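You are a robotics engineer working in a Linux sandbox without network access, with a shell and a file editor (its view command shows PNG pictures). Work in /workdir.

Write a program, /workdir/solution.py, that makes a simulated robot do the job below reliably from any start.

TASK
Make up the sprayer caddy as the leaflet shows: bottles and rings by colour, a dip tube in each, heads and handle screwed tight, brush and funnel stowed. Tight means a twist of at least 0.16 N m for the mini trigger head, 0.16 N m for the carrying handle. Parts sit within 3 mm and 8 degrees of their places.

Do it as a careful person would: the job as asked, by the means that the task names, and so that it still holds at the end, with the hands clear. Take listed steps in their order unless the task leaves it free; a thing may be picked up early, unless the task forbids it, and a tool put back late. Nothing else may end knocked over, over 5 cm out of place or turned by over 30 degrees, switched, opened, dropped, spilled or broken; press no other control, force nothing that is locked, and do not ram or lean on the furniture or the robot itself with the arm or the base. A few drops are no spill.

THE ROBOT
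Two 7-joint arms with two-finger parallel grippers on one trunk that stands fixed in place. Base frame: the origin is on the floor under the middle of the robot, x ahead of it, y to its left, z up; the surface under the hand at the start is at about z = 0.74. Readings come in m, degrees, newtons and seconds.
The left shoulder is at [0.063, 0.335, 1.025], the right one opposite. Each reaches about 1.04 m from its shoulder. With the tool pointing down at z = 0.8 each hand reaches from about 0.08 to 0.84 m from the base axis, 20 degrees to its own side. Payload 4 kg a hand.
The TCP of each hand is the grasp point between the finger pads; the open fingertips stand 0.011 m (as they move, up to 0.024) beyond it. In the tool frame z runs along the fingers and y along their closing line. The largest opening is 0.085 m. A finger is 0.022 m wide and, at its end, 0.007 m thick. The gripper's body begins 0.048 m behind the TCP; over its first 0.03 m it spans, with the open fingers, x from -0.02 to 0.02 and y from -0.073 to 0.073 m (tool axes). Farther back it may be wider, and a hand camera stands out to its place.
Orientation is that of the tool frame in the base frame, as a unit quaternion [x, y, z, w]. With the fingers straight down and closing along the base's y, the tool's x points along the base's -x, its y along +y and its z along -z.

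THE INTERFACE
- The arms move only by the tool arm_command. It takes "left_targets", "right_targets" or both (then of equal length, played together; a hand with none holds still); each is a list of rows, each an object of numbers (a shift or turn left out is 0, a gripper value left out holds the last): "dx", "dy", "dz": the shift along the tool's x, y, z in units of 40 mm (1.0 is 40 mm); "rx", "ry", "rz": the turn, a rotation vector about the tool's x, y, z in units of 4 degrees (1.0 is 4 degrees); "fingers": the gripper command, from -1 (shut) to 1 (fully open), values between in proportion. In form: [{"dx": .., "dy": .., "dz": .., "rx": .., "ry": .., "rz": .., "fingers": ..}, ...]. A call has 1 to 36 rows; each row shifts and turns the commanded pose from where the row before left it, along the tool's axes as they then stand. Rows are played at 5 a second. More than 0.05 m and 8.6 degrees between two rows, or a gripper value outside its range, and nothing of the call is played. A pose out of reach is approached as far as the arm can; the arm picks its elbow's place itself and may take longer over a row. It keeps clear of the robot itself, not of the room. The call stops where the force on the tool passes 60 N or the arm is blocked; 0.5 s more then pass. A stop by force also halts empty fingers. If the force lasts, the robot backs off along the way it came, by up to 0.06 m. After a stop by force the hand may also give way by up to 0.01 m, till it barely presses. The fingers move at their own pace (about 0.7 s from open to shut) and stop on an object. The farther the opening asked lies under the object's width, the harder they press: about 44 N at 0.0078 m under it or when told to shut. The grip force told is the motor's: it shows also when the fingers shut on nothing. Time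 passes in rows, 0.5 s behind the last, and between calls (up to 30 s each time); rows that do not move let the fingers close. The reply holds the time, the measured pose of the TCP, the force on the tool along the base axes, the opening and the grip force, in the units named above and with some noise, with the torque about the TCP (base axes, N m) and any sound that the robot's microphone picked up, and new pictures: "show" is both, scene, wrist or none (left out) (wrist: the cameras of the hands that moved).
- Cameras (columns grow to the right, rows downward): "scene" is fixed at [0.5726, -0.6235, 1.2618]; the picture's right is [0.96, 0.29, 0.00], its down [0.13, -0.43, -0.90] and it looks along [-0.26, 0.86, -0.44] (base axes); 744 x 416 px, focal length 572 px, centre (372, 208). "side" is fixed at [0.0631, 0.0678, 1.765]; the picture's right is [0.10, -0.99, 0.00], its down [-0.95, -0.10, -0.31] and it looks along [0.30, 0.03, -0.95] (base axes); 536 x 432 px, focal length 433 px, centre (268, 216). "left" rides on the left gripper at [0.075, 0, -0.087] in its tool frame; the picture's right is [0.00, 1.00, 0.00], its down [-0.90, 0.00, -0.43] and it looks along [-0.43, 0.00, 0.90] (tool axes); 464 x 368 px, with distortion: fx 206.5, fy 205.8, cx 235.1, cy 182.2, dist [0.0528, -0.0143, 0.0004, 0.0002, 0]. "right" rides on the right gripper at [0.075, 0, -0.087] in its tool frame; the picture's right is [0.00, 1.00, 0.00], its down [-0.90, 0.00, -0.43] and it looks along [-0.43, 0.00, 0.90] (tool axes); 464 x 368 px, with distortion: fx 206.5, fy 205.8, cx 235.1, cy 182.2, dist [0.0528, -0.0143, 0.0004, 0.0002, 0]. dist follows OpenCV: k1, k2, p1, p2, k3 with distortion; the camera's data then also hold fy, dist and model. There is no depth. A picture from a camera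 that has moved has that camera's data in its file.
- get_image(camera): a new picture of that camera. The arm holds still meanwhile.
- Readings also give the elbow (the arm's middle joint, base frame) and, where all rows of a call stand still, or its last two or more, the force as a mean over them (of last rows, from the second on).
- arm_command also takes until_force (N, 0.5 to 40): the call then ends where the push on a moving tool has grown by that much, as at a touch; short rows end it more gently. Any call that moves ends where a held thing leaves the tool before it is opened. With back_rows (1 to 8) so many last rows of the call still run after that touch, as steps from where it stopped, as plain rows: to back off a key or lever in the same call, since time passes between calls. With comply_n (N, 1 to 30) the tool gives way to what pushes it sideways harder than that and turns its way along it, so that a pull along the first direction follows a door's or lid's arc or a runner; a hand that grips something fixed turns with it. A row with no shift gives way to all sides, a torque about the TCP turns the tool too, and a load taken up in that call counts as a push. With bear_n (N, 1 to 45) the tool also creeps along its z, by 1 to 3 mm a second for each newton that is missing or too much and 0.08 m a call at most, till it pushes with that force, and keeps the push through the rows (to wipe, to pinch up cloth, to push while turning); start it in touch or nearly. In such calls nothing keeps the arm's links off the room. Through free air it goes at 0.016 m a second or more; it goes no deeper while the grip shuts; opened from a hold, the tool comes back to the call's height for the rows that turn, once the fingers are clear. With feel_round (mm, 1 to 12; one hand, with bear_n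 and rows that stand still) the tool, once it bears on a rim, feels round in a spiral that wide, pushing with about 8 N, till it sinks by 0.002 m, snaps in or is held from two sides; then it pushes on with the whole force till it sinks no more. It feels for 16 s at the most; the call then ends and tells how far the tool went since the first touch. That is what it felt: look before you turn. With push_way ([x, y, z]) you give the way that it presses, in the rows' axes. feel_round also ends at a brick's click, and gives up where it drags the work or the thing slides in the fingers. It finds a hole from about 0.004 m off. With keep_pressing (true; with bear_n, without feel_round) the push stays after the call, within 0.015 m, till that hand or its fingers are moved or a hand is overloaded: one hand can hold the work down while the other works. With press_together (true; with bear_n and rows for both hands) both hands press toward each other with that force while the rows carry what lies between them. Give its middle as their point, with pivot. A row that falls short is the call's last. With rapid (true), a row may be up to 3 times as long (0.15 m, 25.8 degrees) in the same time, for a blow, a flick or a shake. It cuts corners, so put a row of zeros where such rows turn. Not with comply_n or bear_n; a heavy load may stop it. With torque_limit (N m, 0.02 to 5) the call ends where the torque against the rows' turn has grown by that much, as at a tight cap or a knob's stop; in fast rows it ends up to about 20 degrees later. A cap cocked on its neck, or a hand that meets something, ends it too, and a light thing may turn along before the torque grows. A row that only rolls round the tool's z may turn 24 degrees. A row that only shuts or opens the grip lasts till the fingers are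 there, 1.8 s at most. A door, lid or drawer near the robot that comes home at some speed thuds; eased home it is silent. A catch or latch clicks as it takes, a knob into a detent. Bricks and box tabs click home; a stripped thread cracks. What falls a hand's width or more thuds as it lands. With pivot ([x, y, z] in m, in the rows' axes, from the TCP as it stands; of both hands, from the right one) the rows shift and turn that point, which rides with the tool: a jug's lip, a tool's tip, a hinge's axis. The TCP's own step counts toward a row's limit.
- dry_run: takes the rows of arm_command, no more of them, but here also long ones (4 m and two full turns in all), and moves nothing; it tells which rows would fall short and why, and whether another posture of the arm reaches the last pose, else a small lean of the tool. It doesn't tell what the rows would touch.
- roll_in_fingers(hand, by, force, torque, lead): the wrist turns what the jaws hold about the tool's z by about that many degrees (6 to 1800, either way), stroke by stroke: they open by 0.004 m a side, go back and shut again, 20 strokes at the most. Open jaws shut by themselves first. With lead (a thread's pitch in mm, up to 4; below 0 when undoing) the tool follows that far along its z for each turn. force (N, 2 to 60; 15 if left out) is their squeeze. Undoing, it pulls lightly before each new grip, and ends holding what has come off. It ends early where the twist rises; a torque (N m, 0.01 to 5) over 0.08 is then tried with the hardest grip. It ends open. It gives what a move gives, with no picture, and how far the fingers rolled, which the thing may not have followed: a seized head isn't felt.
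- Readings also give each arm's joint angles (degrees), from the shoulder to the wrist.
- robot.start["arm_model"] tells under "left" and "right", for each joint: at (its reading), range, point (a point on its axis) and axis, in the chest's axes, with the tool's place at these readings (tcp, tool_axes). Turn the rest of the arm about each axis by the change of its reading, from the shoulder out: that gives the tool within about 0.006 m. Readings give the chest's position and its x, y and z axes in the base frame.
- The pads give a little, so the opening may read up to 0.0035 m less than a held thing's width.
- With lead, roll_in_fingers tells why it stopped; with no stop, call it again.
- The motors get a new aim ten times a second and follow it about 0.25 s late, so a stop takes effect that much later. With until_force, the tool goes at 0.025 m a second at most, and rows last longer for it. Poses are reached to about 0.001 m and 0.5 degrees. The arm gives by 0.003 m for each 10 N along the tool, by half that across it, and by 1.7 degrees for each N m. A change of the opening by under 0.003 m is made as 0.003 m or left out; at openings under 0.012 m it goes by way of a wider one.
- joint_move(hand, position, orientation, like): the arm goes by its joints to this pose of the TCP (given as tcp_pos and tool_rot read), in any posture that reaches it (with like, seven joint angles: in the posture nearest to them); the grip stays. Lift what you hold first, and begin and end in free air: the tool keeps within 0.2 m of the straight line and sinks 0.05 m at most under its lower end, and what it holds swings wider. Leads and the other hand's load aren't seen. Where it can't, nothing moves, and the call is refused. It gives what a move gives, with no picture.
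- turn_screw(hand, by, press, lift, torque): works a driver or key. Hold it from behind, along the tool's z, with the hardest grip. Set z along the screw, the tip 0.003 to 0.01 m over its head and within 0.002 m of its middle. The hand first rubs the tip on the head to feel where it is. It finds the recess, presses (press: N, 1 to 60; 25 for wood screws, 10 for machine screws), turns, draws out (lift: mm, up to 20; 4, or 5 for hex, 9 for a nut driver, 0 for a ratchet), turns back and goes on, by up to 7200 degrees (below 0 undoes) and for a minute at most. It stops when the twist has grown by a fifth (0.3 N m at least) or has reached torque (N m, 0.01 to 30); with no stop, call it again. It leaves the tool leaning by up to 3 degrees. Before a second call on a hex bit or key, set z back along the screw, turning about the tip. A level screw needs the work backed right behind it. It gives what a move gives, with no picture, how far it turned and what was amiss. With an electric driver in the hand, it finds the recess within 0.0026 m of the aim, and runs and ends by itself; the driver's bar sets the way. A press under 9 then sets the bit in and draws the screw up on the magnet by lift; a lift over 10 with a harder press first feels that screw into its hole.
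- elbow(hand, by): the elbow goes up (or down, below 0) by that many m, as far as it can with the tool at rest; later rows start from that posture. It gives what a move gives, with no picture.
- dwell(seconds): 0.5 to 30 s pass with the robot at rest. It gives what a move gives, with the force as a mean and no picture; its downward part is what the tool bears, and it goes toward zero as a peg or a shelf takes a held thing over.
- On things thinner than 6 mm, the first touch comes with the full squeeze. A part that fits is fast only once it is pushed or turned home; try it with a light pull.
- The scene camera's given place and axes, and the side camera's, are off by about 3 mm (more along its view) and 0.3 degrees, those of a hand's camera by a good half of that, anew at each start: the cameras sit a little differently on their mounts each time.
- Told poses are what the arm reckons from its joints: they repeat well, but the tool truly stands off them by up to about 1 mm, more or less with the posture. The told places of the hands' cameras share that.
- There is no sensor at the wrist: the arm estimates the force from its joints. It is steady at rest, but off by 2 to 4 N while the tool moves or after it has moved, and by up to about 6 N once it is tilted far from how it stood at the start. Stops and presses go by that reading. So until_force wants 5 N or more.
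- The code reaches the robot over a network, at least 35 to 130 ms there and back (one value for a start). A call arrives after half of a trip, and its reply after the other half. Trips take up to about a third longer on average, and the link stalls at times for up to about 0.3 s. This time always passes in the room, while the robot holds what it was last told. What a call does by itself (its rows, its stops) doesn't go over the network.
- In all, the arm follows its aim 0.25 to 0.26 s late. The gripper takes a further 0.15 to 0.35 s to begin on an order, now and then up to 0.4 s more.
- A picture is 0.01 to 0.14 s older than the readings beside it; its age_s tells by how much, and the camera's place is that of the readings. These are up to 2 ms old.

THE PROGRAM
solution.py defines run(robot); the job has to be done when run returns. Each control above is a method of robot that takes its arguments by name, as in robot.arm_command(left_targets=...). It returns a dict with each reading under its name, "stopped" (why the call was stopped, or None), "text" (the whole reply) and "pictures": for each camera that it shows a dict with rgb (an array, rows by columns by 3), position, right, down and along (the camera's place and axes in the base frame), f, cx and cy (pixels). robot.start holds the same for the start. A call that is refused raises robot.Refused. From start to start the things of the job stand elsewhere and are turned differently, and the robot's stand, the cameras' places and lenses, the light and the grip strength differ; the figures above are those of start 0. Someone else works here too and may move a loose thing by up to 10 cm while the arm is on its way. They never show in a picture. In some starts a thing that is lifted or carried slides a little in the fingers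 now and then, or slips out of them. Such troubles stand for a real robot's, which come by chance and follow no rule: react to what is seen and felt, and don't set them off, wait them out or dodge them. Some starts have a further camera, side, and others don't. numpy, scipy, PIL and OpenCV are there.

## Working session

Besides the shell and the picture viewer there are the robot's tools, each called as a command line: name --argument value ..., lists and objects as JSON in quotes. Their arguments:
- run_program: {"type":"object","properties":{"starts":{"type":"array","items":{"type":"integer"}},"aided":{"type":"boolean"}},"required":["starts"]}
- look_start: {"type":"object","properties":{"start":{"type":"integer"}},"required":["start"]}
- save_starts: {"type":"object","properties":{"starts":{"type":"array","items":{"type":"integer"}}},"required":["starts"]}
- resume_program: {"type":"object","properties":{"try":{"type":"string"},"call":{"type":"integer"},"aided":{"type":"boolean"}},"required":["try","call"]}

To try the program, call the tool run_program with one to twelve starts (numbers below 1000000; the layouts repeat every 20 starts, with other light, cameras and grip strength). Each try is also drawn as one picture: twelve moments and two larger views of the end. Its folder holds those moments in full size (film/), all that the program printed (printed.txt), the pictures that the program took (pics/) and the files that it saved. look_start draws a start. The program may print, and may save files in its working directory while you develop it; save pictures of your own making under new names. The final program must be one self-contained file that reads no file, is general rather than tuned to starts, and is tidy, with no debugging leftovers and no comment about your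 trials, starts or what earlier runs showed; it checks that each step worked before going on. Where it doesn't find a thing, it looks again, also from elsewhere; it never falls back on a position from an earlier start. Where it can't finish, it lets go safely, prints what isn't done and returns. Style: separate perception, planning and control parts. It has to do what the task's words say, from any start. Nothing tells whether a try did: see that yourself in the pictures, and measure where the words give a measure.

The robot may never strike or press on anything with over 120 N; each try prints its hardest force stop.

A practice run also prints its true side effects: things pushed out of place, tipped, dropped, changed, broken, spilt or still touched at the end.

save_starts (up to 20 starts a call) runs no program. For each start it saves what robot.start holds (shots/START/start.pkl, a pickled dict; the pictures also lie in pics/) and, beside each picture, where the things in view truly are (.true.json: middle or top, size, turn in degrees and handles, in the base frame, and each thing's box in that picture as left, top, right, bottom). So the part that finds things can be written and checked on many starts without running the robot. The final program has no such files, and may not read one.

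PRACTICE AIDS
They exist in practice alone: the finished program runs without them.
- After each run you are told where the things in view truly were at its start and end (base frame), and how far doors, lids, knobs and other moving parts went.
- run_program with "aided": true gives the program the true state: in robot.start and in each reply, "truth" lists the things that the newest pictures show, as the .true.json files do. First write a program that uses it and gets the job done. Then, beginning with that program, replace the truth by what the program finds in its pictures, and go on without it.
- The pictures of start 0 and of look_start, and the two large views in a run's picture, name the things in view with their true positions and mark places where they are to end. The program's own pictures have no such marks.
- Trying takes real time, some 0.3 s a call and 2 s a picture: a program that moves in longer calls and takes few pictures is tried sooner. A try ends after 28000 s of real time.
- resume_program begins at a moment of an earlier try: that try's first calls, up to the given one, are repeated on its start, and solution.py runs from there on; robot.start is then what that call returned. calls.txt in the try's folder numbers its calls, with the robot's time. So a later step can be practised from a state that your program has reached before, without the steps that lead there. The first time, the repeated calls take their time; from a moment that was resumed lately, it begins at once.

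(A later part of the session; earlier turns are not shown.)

```bash
cd /workdir && ls -la src dev | head -80 && wc -l src/*.py && cat dev/cfg.py
```

```text
dev:
total 272
drwxr-xr-x 3 agent agent 4096 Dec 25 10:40 .
drwxr-xr-x 9 agent agent 4096 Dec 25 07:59 ..
-rw-r--r-- 1 agent agent   53 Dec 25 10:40 cfg.py
-rw-r--r-- 1 agent agent  687 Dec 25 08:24 crop.py
-rw-r--r-- 1 agent agent 3538 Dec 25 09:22 dv.py
-rw-r--r-- 1 agent agent 7709 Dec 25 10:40 h.py
-rwxr-xr-x 1 agent agent  152 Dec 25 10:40 lg.sh
-rw-r--r-- 1 agent agent  220 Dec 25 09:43 mk.py
-rw-r--r-- 1 agent agent  873 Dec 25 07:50 mont.py
-rw-r--r-- 1 agent agent 3311 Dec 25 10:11 o1.txt
-rw-r--r-- 1 agent agent 3291 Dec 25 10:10 o2.txt
-rw-r--r-- 1 agent agent  582 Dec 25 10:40 ov.py
-rw-r--r-- 1 agent agent 2515 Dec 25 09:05 pfit.py
-rw-r--r-- 1 agent agent 1023 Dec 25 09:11 pgrip.py
-rw-r--r-- 1 agent agent 4342 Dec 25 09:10 pshapes.py
-rw-r--r-- 1 agent agent  715 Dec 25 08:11 r1.py
-rw-r--r-- 1 agent agent  765 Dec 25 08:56 r2.py
drwxr-xr-x 2 agent agent 4096 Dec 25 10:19 src_old1
-rw-r--r-- 1 agent agent 1077 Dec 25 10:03 t0.py
-rw-r--r-- 1 agent agent 1208 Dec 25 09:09 t1.py
-rw-r--r-- 1 agent agent  719 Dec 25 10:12 t10.py
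-rw-r--r-- 1 agent agent  281 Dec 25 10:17 t11.py
-rw-r--r-- 1 agent agent 1148 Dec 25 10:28 t12.py
-rw-r--r-- 1 agent agent 1159 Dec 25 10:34 t13.py
-rw-r--r-- 1 agent agent  757 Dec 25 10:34 t14.py
-rw-r--r-- 1 agent agent 1664 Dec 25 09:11 t2.py
-rw-r--r-- 1 agent agent 1675 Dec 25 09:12 t3.py
-rw-r--r-- 1 agent agent 1465 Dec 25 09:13 t4.py
-rw-r--r-- 1 agent agent  704 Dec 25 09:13 t5.py
-rw-r--r-- 1 agent agent 1240 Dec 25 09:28 t6.py
-rw-r--r-- 1 agent agent 1855 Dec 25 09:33 t7.py
-rw-r--r-- 1 agent agent 5244 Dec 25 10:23 t8.py
-rw-r--r-- 1 agent agent  523 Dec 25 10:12 t9.py
-rw-r--r-- 1 agent agent 1570 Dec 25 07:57 tri.py
-rw-r--r-- 1 agent agent 4046 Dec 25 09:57 world0.pkl
-rw-r--r-- 1 agent agent 4046 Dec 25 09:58 world1.pkl
-rw-r--r-- 1 agent agent 4046 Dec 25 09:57 world10.pkl
-rw-r--r-- 1 agent agent 4046 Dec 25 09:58 world11.pkl
-rw-r--r-- 1 agent agent 4046 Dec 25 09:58 world12.pkl
-rw-r--r-- 1 agent agent 4046 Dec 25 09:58 world13.pkl
-rw-r--r-- 1 agent agent 4046 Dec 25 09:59 world14.pkl
-rw-r--r-- 1 agent agent 4046 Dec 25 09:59 world15.pkl
-rw-r--r-- 1 agent agent 4046 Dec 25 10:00 world16.pkl
-rw-r--r-- 1 agent agent 4046 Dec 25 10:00 world17.pkl
-rw-r--r-- 1 agent agent 4046 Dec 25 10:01 world18.pkl
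-rw-r--r-- 1 agent agent 4046 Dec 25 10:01 world19.pkl
-rw-r--r-- 1 agent agent 4046 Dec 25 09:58 world2.pkl
-rw-r--r-- 1 agent agent 4046 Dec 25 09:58 world3.pkl
-rw-r--r-- 1 agent agent 4046 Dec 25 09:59 world4.pkl
-rw-r--r-- 1 agent agent 4046 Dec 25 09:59 world5.pkl
-rw-r--r-- 1 agent agent 4046 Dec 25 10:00 world6.pkl
-rw-r--r-- 1 agent agent 4046 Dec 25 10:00 world7.pkl
-rw-r--r-- 1 agent agent 4046 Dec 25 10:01 world8.pkl
-rw-r--r-- 1 agent agent 4046 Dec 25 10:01 world9.pkl
-rw-r--r-- 1 agent agent 1436 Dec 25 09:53 worlds.py
-rw-r--r-- 1 agent agent  917 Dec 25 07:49 x1.py
-rw-r--r-- 1 agent agent 1486 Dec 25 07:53 x2.py
-rw-r--r-- 1 agent agent 2741 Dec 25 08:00 x3.py
-rw-r--r-- 1 agent agent 2617 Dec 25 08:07 x4.py
-rw-r--r-- 1 agent agent 2518 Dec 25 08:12 x5.py
-rw-r--r-- 1 agent agent  499 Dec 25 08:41 x6.py
-rw-r--r-- 1 agent agent 1695 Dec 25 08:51 x7.py
-rw-r--r-- 1 agent agent 1343 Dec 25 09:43 x8.py
-rw-r--r-- 1 agent agent 6261 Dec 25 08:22 xlib.py

src:
total 156
drwxr-xr-x 2 agent agent  4096 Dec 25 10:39 .
drwxr-xr-x 9 agent agent  4096 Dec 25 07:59 ..
-rw-r--r-- 1 agent agent  2583 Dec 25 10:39 a_geometry.py
-rw-r--r-- 1 agent agent  8644 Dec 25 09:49 b1_solids.py
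-rw-r--r-- 1 agent agent 10246 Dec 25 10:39 b2_parts.py
-rw-r--r-- 1 agent agent 15630 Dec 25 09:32 c1_vision.py
-rw-r--r-- 1 agent agent 13848 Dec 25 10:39 c2_find.py
-rw-r--r-- 1 agent agent  9154 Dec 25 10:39 c3_scene.py
-rw-r--r-- 1 agent agent  5564 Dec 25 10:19 d_arm.py
-rw-r--r-- 1 agent agent  8682 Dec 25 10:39 e1_space.py
-rw-r--r-- 1 agent agent  5623 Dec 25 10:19 e2_grasps.py
    97 src/a_geometry.py
   176 src/b1_solids.py
   221 src/b2_parts.py
   290 src/c1_vision.py
   275 src/c2_find.py
   185 src/c3_scene.py
   103 src/d_arm.py
   186 src/e1_space.py
    97 src/e2_grasps.py
   274 src/e3_plan.py
    87 src/f1_body.py
   116 src/f2_moves.py
   240 src/f3_skills.py
   143 src/g_job.py
  2490 total
RESUME=None
ONLY=lambda x: x.pocket in('green',None)
```

```bash
cd /workdir && cat src/a_geometry.py src/b1_solids.py src/b2_parts.py
```

```text
"""Makes up the sprayer caddy: bottles, rings, dip tubes, trigger heads, handle, brush and funnel.

The file has these parts: geometry, part models, perception, planning, control and the job itself.
Lengths are in metres and angles in degrees, unless a name or a comment says otherwise.
"""
import itertools
from dataclasses import dataclass, field, replace
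from functools import cached_property, lru_cache

import cv2
import numpy as np
from scipy.spatial import ConvexHull, cKDTree
from scipy.spatial.transform import Rotation

# ======================================================================================
# Geometry
# ======================================================================================

MM = 0.001
X, Y, Z = np.eye(3)
DOWN = np.diag([-1.0, 1.0, -1.0])      # fingers straight down, closing along the base's y


def unit(v):
    v = np.asarray(v, float)
    return v / np.maximum(np.linalg.norm(v, axis=-1, keepdims=True), 1e-12)


def turn(axis, degrees):
    return Rotation.from_rotvec(unit(axis) * np.radians(degrees)).as_matrix()


def pose(position=(0, 0, 0), rotation=np.eye(3)):
    T = np.eye(4)
    T[:3, :3], T[:3, 3] = rotation, position
    return T


def invert(T):
    return pose(-T[:3, :3].T @ T[:3, 3], T[:3, :3].T)


def carry(T, points):
    return np.asarray(points) @ T[:3, :3].T + T[:3, 3]


def shifted(T, shift):
    return pose(T[:3, 3] + shift, T[:3, :3])


def turned(T, axis, degrees, centre):
    R = turn(axis, degrees)
    return pose(centre + R @ (T[:3, 3] - centre), R @ T[:3, :3])


def rotation_vector(R):
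    return Rotation.from_matrix(R).as_rotvec()


def angle_between(a, b):
    return np.degrees(np.arccos(np.clip(np.sum(unit(a) * unit(b), axis=-1), -1, 1)))


def turn_between(A, B):
    return np.degrees(np.linalg.norm(rotation_vector(A[:3, :3].T @ B[:3, :3])))


def gap(A, B):
    return np.linalg.norm(A[:3, 3] - B[:3, 3])


def heading(v):
    return np.degrees(np.arctan2(v[1], v[0]))


def wrap(degrees, period=360):
    return (degrees + period / 2) % period - period / 2


def swing(a, b):
    """The shortest rotation that takes direction a to direction b."""
    axis = np.cross(a, b)
    if np.linalg.norm(axis) < 1e-9:
        axis = np.cross(a, X if abs(unit(a)[0]) < 0.9 else Y)
    return turn(axis, angle_between(a, b))


def orthonormal(R):
    u, _, vt = np.linalg.svd(R)
    return u @ vt


def blend(A, B, share):
    spin = Rotation.from_rotvec(share * rotation_vector(A[:3, :3].T @ B[:3, :3])).as_matrix()
    return pose(A[:3, 3] + share * (B[:3, 3] - A[:3, 3]), A[:3, :3] @ spin)


# ======================================================================================
# Part models: every thing is a union of convex solids, each with a tone (its look)
# ======================================================================================

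def box(xs, ys, zs):
    return np.array(list(itertools.product(xs, ys, zs)), float)


def lathe(*profile, sides=24):
    """Circles (radius, height) round the z axis."""
    angles = (np.arange(sides) + 0.5) * 2 * np.pi / sides
    return np.vstack([np.c_[1.004 * r * np.cos(angles), 1.004 * r * np.sin(angles), np.full(sides, z)]
                      for r, z in profile])


def slab(half_x, half_y, corner, *heights):
    """Rectangles with round corners."""
    angles = np.radians(np.linspace(0, 90, 4))
    quarter = np.c_[half_x - corner + corner * np.cos(angles), half_y - corner + corner * np.sin(angles)]
    return np.array([(sx * x, sy * y, z) for x, y in quarter for sx in (-1, 1) for sy in (-1, 1) for z in heights])


def mirrored(*corners):
    """Corners (x, y, z) together with their images at -y."""
    return np.vstack([corners, np.array(corners) * [1, -1, 1]])


def rounded(points, radius):
    """The solid that a ball sweeps while its centre stays within the points."""
    ball = unit([v for v in itertools.product((-1, 0, 1), repeat=3) if any(v)])
    return (np.asarray(points, float)[:, None] + radius * ball).reshape(-1, 3)


def spread_directions(count):
    z = 1 - (2 * np.arange(count) + 1) / count
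    angles = np.arange(count) * np.pi * (3 - np.sqrt(5))
    return np.c_[np.sqrt(1 - z * z) * np.cos(angles), np.sqrt(1 - z * z) * np.sin(angles), z]


class Solid:
    """The convex hull of points given in millimetres."""

    def __init__(self, points, tone=None):
        self.hull = ConvexHull(np.asarray(points, float) * MM)
        self.tone = tone
        self.corners = self.hull.points[self.hull.vertices]
        _, first = np.unique(np.round(self.hull.equations, 5) + 0.0, axis=0, return_index=True)
        self.planes = self.hull.equations[first]

    def edges(self):
        """Rows of: both ends and the normals of both faces."""
        hull = self.hull
        face, side = np.nonzero(hull.neighbors > np.arange(len(hull.neighbors))[:, None])
        ends = [hull.points[hull.simplices[face, (side + k) % 3]] for k in (1, 2)]
        normals = [hull.equations[face, :3], hull.equations[hull.neighbors[face, side], :3]]
        return np.stack(ends + normals, axis=1)[angle_between(*normals) > 0.5]

    def scatter(self, spacing):
        """Evenly spread surface points, their normals and the area that each stands for."""
        triangles = self.hull.points[self.hull.simplices]
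        areas = np.linalg.norm(np.cross(*(triangles[:, 1:] - triangles[:, :1]).transpose(1, 0, 2)), axis=1) / 2
        count = max(12, int(areas.sum() / spacing ** 2))
        random = np.random.default_rng(0)
        faces = random.choice(len(areas), 12 * count, p=areas / areas.sum())
        points = np.einsum("nk,nkj->nj", random.dirichlet(np.ones(3), len(faces)), triangles[faces])
        chosen, nearest = [], np.ones(len(points))
        for _ in range(count):
            chosen.append(np.argmax(nearest))
            nearest = np.minimum(nearest, np.linalg.norm(points - points[chosen[-1]], axis=1))
        return points[chosen], self.hull.equations[faces[chosen], :3], np.full(count, areas.sum() / count)


class Shape:
    """Solids in one frame. Marks are skins and openings that are seen but do not count as matter."""

    SIGHTS = spread_directions(160)

    def __init__(self, solids, marks=(), spacing=5.0):
        self.solids, self.faces, self.spacing = list(solids), list(solids) + list(marks), spacing * MM
        self.corners = np.vstack([solid.corners for solid in self.solids])
        self.low, self.high = self.corners.min(axis=0), self.corners.max(axis=0)
        self.centre = (self.low + self.high) / 2
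        self.radius = np.linalg.norm(self.corners - self.centre, axis=1).max()
        self.planes = np.vstack([solid.planes for solid in self.solids])
        self.firsts = np.cumsum([0] + [len(solid.planes) for solid in self.solids[:-1]])

    def distance(self, points):
        """A lower bound of the distance to the shape; negative inside."""
        heights = points @ self.planes[:, :3].T + self.planes[:, 3]
        return np.maximum.reduceat(heights, self.firsts, axis=1).min(axis=1)

    def hides(self, eyes, points, slack=0.35 * MM):
        """Whether the shape, made thinner by the slack, lies between the eyes and the points."""
        at_point = points @ self.planes[:, :3].T + self.planes[:, 3] + slack
        at_eye = np.atleast_2d(eyes) @ self.planes[:, :3].T + self.planes[:, 3] + slack
        with np.errstate(divide="ignore", invalid="ignore"):
            crossing = at_eye / (at_eye - at_point)
        enter = np.where(at_eye > 0, np.where(at_point > 0, 2.0, crossing), 0.0)
        leave = np.where((at_eye <= 0) & (at_point > 0), crossing, 1.0)
        return (np.maximum.reduceat(enter, self.firsts, axis=1)
                < np.minimum.reduceat(leave, self.firsts, axis=1)).any(axis=1)

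    @cached_property
    def edges(self):
        """All edges, the face that each belongs to and whether it is a sharp one."""
        lists = [face.edges() for face in self.faces]
        edges = np.vstack(lists)
        owners = np.repeat(np.arange(len(lists)), [len(rows) for rows in lists])
        return edges, owners, angle_between(edges[:, 2], edges[:, 3]) > 55

    @cached_property
    def skin(self):
        """For each tone: points, and the area that each shows to each direction of sight.

        Points with a negative area lie just outside the outline, where the tone should have ended.
        """
        surfaces = {}
        for face in self.faces:
            points, normals, areas = face.scatter(self.spacing)
            keep = np.full(len(points), face.tone is not None)
            for other in self.faces:
                if other is not face:
                    keep &= (points @ other.planes[:, :3].T + other.planes[:, 3]).max(axis=1) > 1e-6
            if keep.any():
                surfaces.setdefault(face.tone, []).append(np.c_[points, normals, areas][keep])
        skin = {}
        for tone, rows in surfaces.items():
            rows = np.vstack(rows)
            count = min(len(rows), int(20 + 100 / len(surfaces)))
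            rows = rows[np.searchsorted(np.cumsum(rows[:, 6]), (np.arange(count) + 0.5) * rows[:, 6].sum() / count)]
            points, normals = rows[:, :3], rows[:, 3:6]
            shown = np.array([np.maximum(normals @ sight, 0) * ~self.hides(points + sight, points) for sight in self.SIGHTS])
            halo = points[::2] + normals[::2] * (1.5 * MM + 0.08 * self.radius)
            beside = np.array([~self.hides(halo + sight, halo - sight, -1 * MM) for sight in self.SIGHTS])
            beside = beside * (shown.sum(axis=1) / (beside.sum(axis=1) + 3))[:, None]
            used = beside.any(axis=0) & (tone not in ("pale", "milky"))
            skin[tone] = np.vstack([points, halo[used]]), np.hstack([shown, -beside[:, used]]) / shown.sum(axis=1).max()
        return skin

    @cached_property
    def probes(self):
        """Points along the edges, dense enough to stand for the shape when it is checked against others."""
        edges = np.vstack([solid.edges() for solid in self.solids])
        points = np.vstack([np.linspace(start, end, 2 + int(np.linalg.norm(end - start) / (4 * MM)))
                            for start, end in edges[:, :2]])
        points = np.vstack([self.corners, points[self.distance(points) > -0.2 * MM]])
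        return points[np.unique(np.round(points / (2.5 * MM)), axis=0, return_index=True)[1]]

    def nearest(self, points, limit):
        """The distance to the nearest of the points, or the limit if that is less."""
        reach = max(limit, 0)
        points = points[np.all((points > self.low - reach) & (points < self.high + reach), axis=1)]
        return min(limit, self.distance(points).min()) if len(points) else limit


@dataclass(eq=False)
class Thing:
    """A shape at a pose: in the base frame or, while a hand holds it, in that hand's tool frame."""
    kind: str
    shape: Shape
    pose: np.ndarray
    colour: str = None
    hand: str = None

    @property
    def centre(self):
        return carry(self.pose, self.shape.centre)

    @property
    def name(self):
        return f"{self.colour} {self.kind}" if self.colour else self.kind

    def at(self, new_pose, hand=None):
        return Thing(self.kind, self.shape, new_pose, self.colour, hand)


POCKETS = dict(green=(50, -50), yellow=(-50, -50), red=(50, 50), blue=(-50, 50))     # in the caddy, mm
BRUSH_HOLE, FUNNEL_HOLE = (0, 66), (0, -64)
PEGS = (-94.5, -31.5, 31.5, 94.5)                                                     # along the peg board, mm
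RACK_PLACES = dict(funnel=[(0, 0, 8)], brush=[(50, 0, 8)], tube=[(x, 0, 10) for x in (90, 126, 162, 198)])


def disc(radius, height, tone=None, at=(0, 0)):
    return Solid(lathe((radius, height - 0.1), (radius, height + 0.1)) + [*at, 0], tone)


def caddy_shape(_):
    top = (34.8, 35.0)
    marks = [disc(6.4, 34.9, "dark", BRUSH_HOLE), disc(5, 34.9, "dark", FUNNEL_HOLE)]
    for colour, (x, y) in POCKETS.items():
        marks += [Solid(box((x - 21.7, x + 21.7), (y - 21.7, y + 21.7), top), "dark"),
                  Solid(box(np.sign(x) * np.array([75, 84.1]), (y - 20, y + 20), top), colour),
                  Solid(box((x - 20, x + 20), np.sign(y) * np.array([75, 84.1]), top), colour)]
    return Shape([Solid(slab(88, 88, 12, 0, 34.9)), Solid(lathe((3.8, 35), (3.8, 50), sides=12))], marks, 9)


def bottle_shape(colour):
    body = np.vstack([slab(19.5, 19.5, 4.5, 0), slab(21, 21, 5, 1.5, 72), lathe((15.3, 77.6))])
    return Shape([Solid(body, "milky"), Solid(lathe((9.7, 77.6), (9.7, 101)), "milky")],
                 [Solid(slab(21.15, 21.15, 5, 35, 66), colour), disc(7.5, 101)], 8)


def ring_shape(colour):
    return Shape([Solid(lathe((16.5, 0), (16.5, 9), sides=32), colour)], [disc(10.5, 0), disc(10.5, 9)], 3.5)


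def tube_shape(_):
    return Shape([Solid(lathe((6, 86), (5.8, 97), (5, 98)), "white"), Solid(lathe((10, 84.6), (10, 86)), "white"),
                  Solid(lathe((5.4, 66), (6.2, 72), (6.2, 84.6)), "white"),
                  Solid(lathe((2.1, 10), (2.1, 66), sides=12), "white"),
                  Solid(lathe((2.8, 0), (4.3, 3), (4.3, 10), sides=16), "blue")], spacing=3.5)


def brush_shape(_):
    return Shape([Solid(lathe((5.9, 0), (5.9, 64)), "teal"), Solid(lathe((7.5, 64), (7.5, 100)))],
                 [disc(7.3, 100, "white")], 4.5)


def funnel_shape(_):
    return Shape([Solid(lathe((4.2, 0), (4.3, 32.4), sides=16), "orange"),
                  Solid(lathe((4.3, 32.4), (22, 54.7), (22, 64), sides=32), "orange")], [disc(20.6, 64, "orange")])


def head_shape(_):
    """The collar's opening is at the origin; the nozzle points along x."""
    body = mirrored((-10.4, 6.5, 28.6), (-12.3, 6.5, 36.8), (-5.3, 6.5, 43.1), (24.5, 6.1, 41.5), (24.5, 6.1, 36.4),
                    (11.5, 6.5, 30))
    nozzle = lathe((5.2, 25), (5.2, 33.5), (4.2, 34.5), sides=16)[:, ::-1] + [0, 0, 38.6]
    trigger = mirrored((17.7, 4.6, 28.2), (24.1, 4.6, 31.5), (30, 4.6, 9.3), (26.4, 4.6, 9.3))
    return Shape([Solid(lathe((13.5, 0), (13.5, 13)), "white"), Solid(lathe((12.1, 13), (12.1, 25.5)), "white"),
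                  Solid(rounded(body, 2.7), "white"), Solid(nozzle, "black"), Solid(trigger, "black")],
                 [disc(10.5, 0)], 4.5)


def handle_shape(_):
    """The foot is at the origin; the bar lies along x."""
    return Shape([Solid(lathe((19, 0), (19, 5), sides=32), "black"), Solid(lathe((9.5, 5), (7, 30)), "black"),
                  Solid(lathe((7, 30), (7, 134)), "black"),
                  Solid(rounded(box((-27.8, 27.8), (-3.9, 3.9), (137, 145.8)), 4.2), "black")], [disc(4.5, 0)], 6)


def rack_shape(_):
    wide = (-25, 25)
    blocks = [box((-26.5, 222), (-35, 35), (0, 8)), box((-26.5, 69.5), wide, (8, 30.5)),
              box((69.5, 222), wide, (85, 94.6)), box((69.5, 77), wide, (8, 85)), box((214.5, 222), wide, (8, 85))]
    return Shape([Solid(block, "wood") for block in blocks], spacing=14)


def board_shape(_):
    pegs = [Solid(lathe((8.7, 10), (8.7, 20), sides=16) + [x, 0, 0], "wood") for x in PEGS]
    return Shape([Solid(box((-119.5, 119.5), (-25, 25), (0, 10)), "wood")] + pegs, spacing=10)


def leaflet_shape(_):
    """The middle of the lower edge is at the origin; the card leans back along x."""
    def patch(corners, proud, tone):
        flat = np.array([(depth, across, up) for across, up in corners for depth in (-proud, 2)], float)
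        return Solid(flat @ turn(Y, 27).T + [0, 0, 2], tone)

    prints = [[(-94, 12), (-163, 12), (-163, 81), (-94, 81)], [(39, 28), (18, 84), (-8, 86), (-33, 50), (-12, 12)],
              [(169, 205), (143, 244), (88, 231), (114, 186)]]
    return Shape([patch(itertools.product((-200, 200), (0, 298)), 0, "pale")],
                 [patch(corners, 0.2, "print") for corners in prints], 20)


def neighbours_shape(_):
    """Room that is left to the next work place, in the rack's frame."""
    return Shape([Solid(box((60, 450), (-300, -70), (0, 125))), Solid(box((330, 600), (-500, -170), (0, 300)))])


def unseen_shape(_):
    """Room that is kept clear of until the table has been looked at."""
    return Shape([Solid(box((200, 700), (-500, 700), (0, 125))), Solid(box((700, 1000), (-500, 700), (0, 300)))])


@dataclass(frozen=True)
class Kind:
    build: callable
    turns: int          # how many turns about its z axis leave it looking the same; 0 for a round thing
    ups: tuple          # its own directions that point up in the ways it comes to rest
    steady: int = 1     # how many of these, from the first on, are fit for setting it down


KINDS = dict(
    unseen=Kind(unseen_shape, 1, (Z,)),
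    neighbours=Kind(neighbours_shape, 1, (Z,)),
    caddy=Kind(caddy_shape, 1, (Z,)),
    rack=Kind(rack_shape, 1, (Z,)),
    board=Kind(board_shape, 2, (Z,)),
    leaflet=Kind(leaflet_shape, 1, (Z,)),
    bottle=Kind(bottle_shape, 4, (Z, X), 2),
    ring=Kind(ring_shape, 0, (Z,)),
    tube=Kind(tube_shape, 0, (unit([1, 0, 0.07]),)),
    brush=Kind(brush_shape, 0, (unit([1, 0, 0.025]), Z, -Z)),
    funnel=Kind(funnel_shape, 0, (unit([1, 0, 0.32]), -Z, Z, unit([1, 0, 0.8]), unit([1, 0, 2])), 2),
    handle=Kind(handle_shape, 2, (Z, unit([0, 1, -0.08])), 2),
    head=Kind(head_shape, 1, (Z, unit([0, 1, -0.1]), unit([0, -1, -0.1]), *spread_directions(28)), 3))


@lru_cache(maxsize=None)
def shape_of(kind, colour=None):
    return KINDS[kind].build(colour)


def make(kind, place, colour=None):
    return Thing(kind, shape_of(kind, colour), place, colour)


@dataclass(frozen=True)
class Fit:
    """How a kind of part goes into its place."""
    height: float           # of its origin over that of the bottle or caddy, when it has been set in
    depth: float            # how far it goes in from the mouth
    thread: float = 0.0     # how much farther a thread draws it down
    slide: float = 0.0      # the last of the way, which it slides by itself where a hand has no room


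FITS = dict(bottle=Fit(6 * MM, 29 * MM), ring=Fit(78 * MM, 23 * MM), tube=Fit(16.6 * MM, 84.5 * MM),
            head=Fit(96 * MM, 19 * MM, 6 * MM), handle=Fit(43 * MM, 7 * MM, 8 * MM),
            funnel=Fit(5 * MM, 30 * MM, slide=10 * MM), brush=Fit(6 * MM, 29 * MM, slide=12 * MM))


@dataclass(eq=False)
class Slot:
    """A place in the made-up caddy."""
    kind: str
    pocket: str = None
    part: Thing = None      # what has been put there
    spin: float = 0.0       # the part's turn against the caddy
    done: bool = False
    failures: int = 0

    @property
    def fit(self):
        return FITS[self.kind]

    @property
    def colour(self):
        return self.pocket if self.kind in ("bottle", "ring") else None

    @property
    def spot(self):
        return np.array(POCKETS.get(self.pocket) or dict(brush=BRUSH_HOLE, funnel=FUNNEL_HOLE).get(self.kind, (0, 0))) * MM

    @property
    def name(self):
        return f"{self.kind} at the {self.pocket} pocket" if self.pocket else self.kind


# The hand, in its tool frame.

WIDEST = 0.085
CAMERA = pose([0.075, 0, -0.0874], turn(Y, -25.45) @ turn(Z, 90))


def fingertip(opening):
    """How far the fingertips stand beyond the TCP; they swing forward as the fingers close."""
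    return np.sqrt(0.0575 ** 2 - (opening / 2 - 0.0057) ** 2) - 0.033


@lru_cache(maxsize=8)
def pads_shape(opening):
    """The finger ends as the hand's own camera sees them."""
    tip, inner = fingertip(opening) / MM, opening / MM / 2 + 0.8
    arc = [(6.2 + 5.2 * np.cos(a), tip - 5.2 + 5.2 * np.sin(a)) for a in np.radians([0, 30, 60, 90])]
    outline = [(side * x, z) for side in (1, -1) for x, z in [(11.4, tip - 37.8)] + arc]
    rubber, plate = (np.array([(x, inner + y, z) for x, z in outline for y in ys]) for ys in ((0, 0.9), (0.9, 6)))
    back = np.array([(x, inner + y, tip - z) for x in (-8.2, 8.2) for y, z in ((6, 7), (12.1, 11), (12.1, 37.8), (6, 37.8))])
    return Shape([Solid(points * [1, side, 1], tone) for side in (1, -1)
                  for points, tone in ((rubber, "dark"), (plate, None), (back, "dark"))])


@lru_cache(maxsize=24)
def hand_shape(opening, whole=True):
    """Fingers, links and palm; the whole hand also has the camera, its fittings and the wrist."""
    tip, inner = fingertip(opening) / MM, opening / MM / 2
    crank = 0.8 * (1 - opening / WIDEST)
    knee = (30.6 + 31.5 * np.cos(crank) + 4.1 * np.sin(crank), -83.5 + 31.5 * np.sin(crank) - 4.1 * np.cos(crank))

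    def link(start, end, radius, half):
        return np.vstack([lathe((radius, -half), (radius, half), sides=8)[:, [2, 0, 1]] + [0, *joint]
                          for joint in (start, end)])

    knuckle, heel = (inner + 8, tip - 44.5), (inner + 25.5, tip - 51)
    finger = [box((-11, 11), (inner, inner + 7.2), (tip - 37.5, tip)),
              np.vstack([box((-8, 8), [inner + 7.2], (tip - 44, tip - 6.5)), box((-8, 8), [inner + 13], (tip - 44, tip - 11))]),
              link(knuckle, heel, 7, 13.5), link(heel, knee, 7, 7), link((30.6, -83.5), knee, 8, 8),
              link((13.2, -77.5), knuckle, 6, 19.5)]
    blocks = [points * [1, side, 1] for points in finger for side in (1, -1)]
    blocks.append(np.vstack([box((-18, 18), (-20, 20), [-48]), box((-30, 30), (-42, 42), (-75, -100))]))
    if whole:
        blocks += [lathe((41, -100), (47, -160), (47, -290), sides=12), box((-57, -30), (-16, 16), (-83, -127)),
                   mirrored((66, 14, -92), (84, 14, -83), (98, 14, -110), (81, 14, -121), (40, 8, -125)),
                   box((40, 92), (-46, 46), (-150, -185))]
    return Shape([Solid(points, "black") for points in blocks])
```

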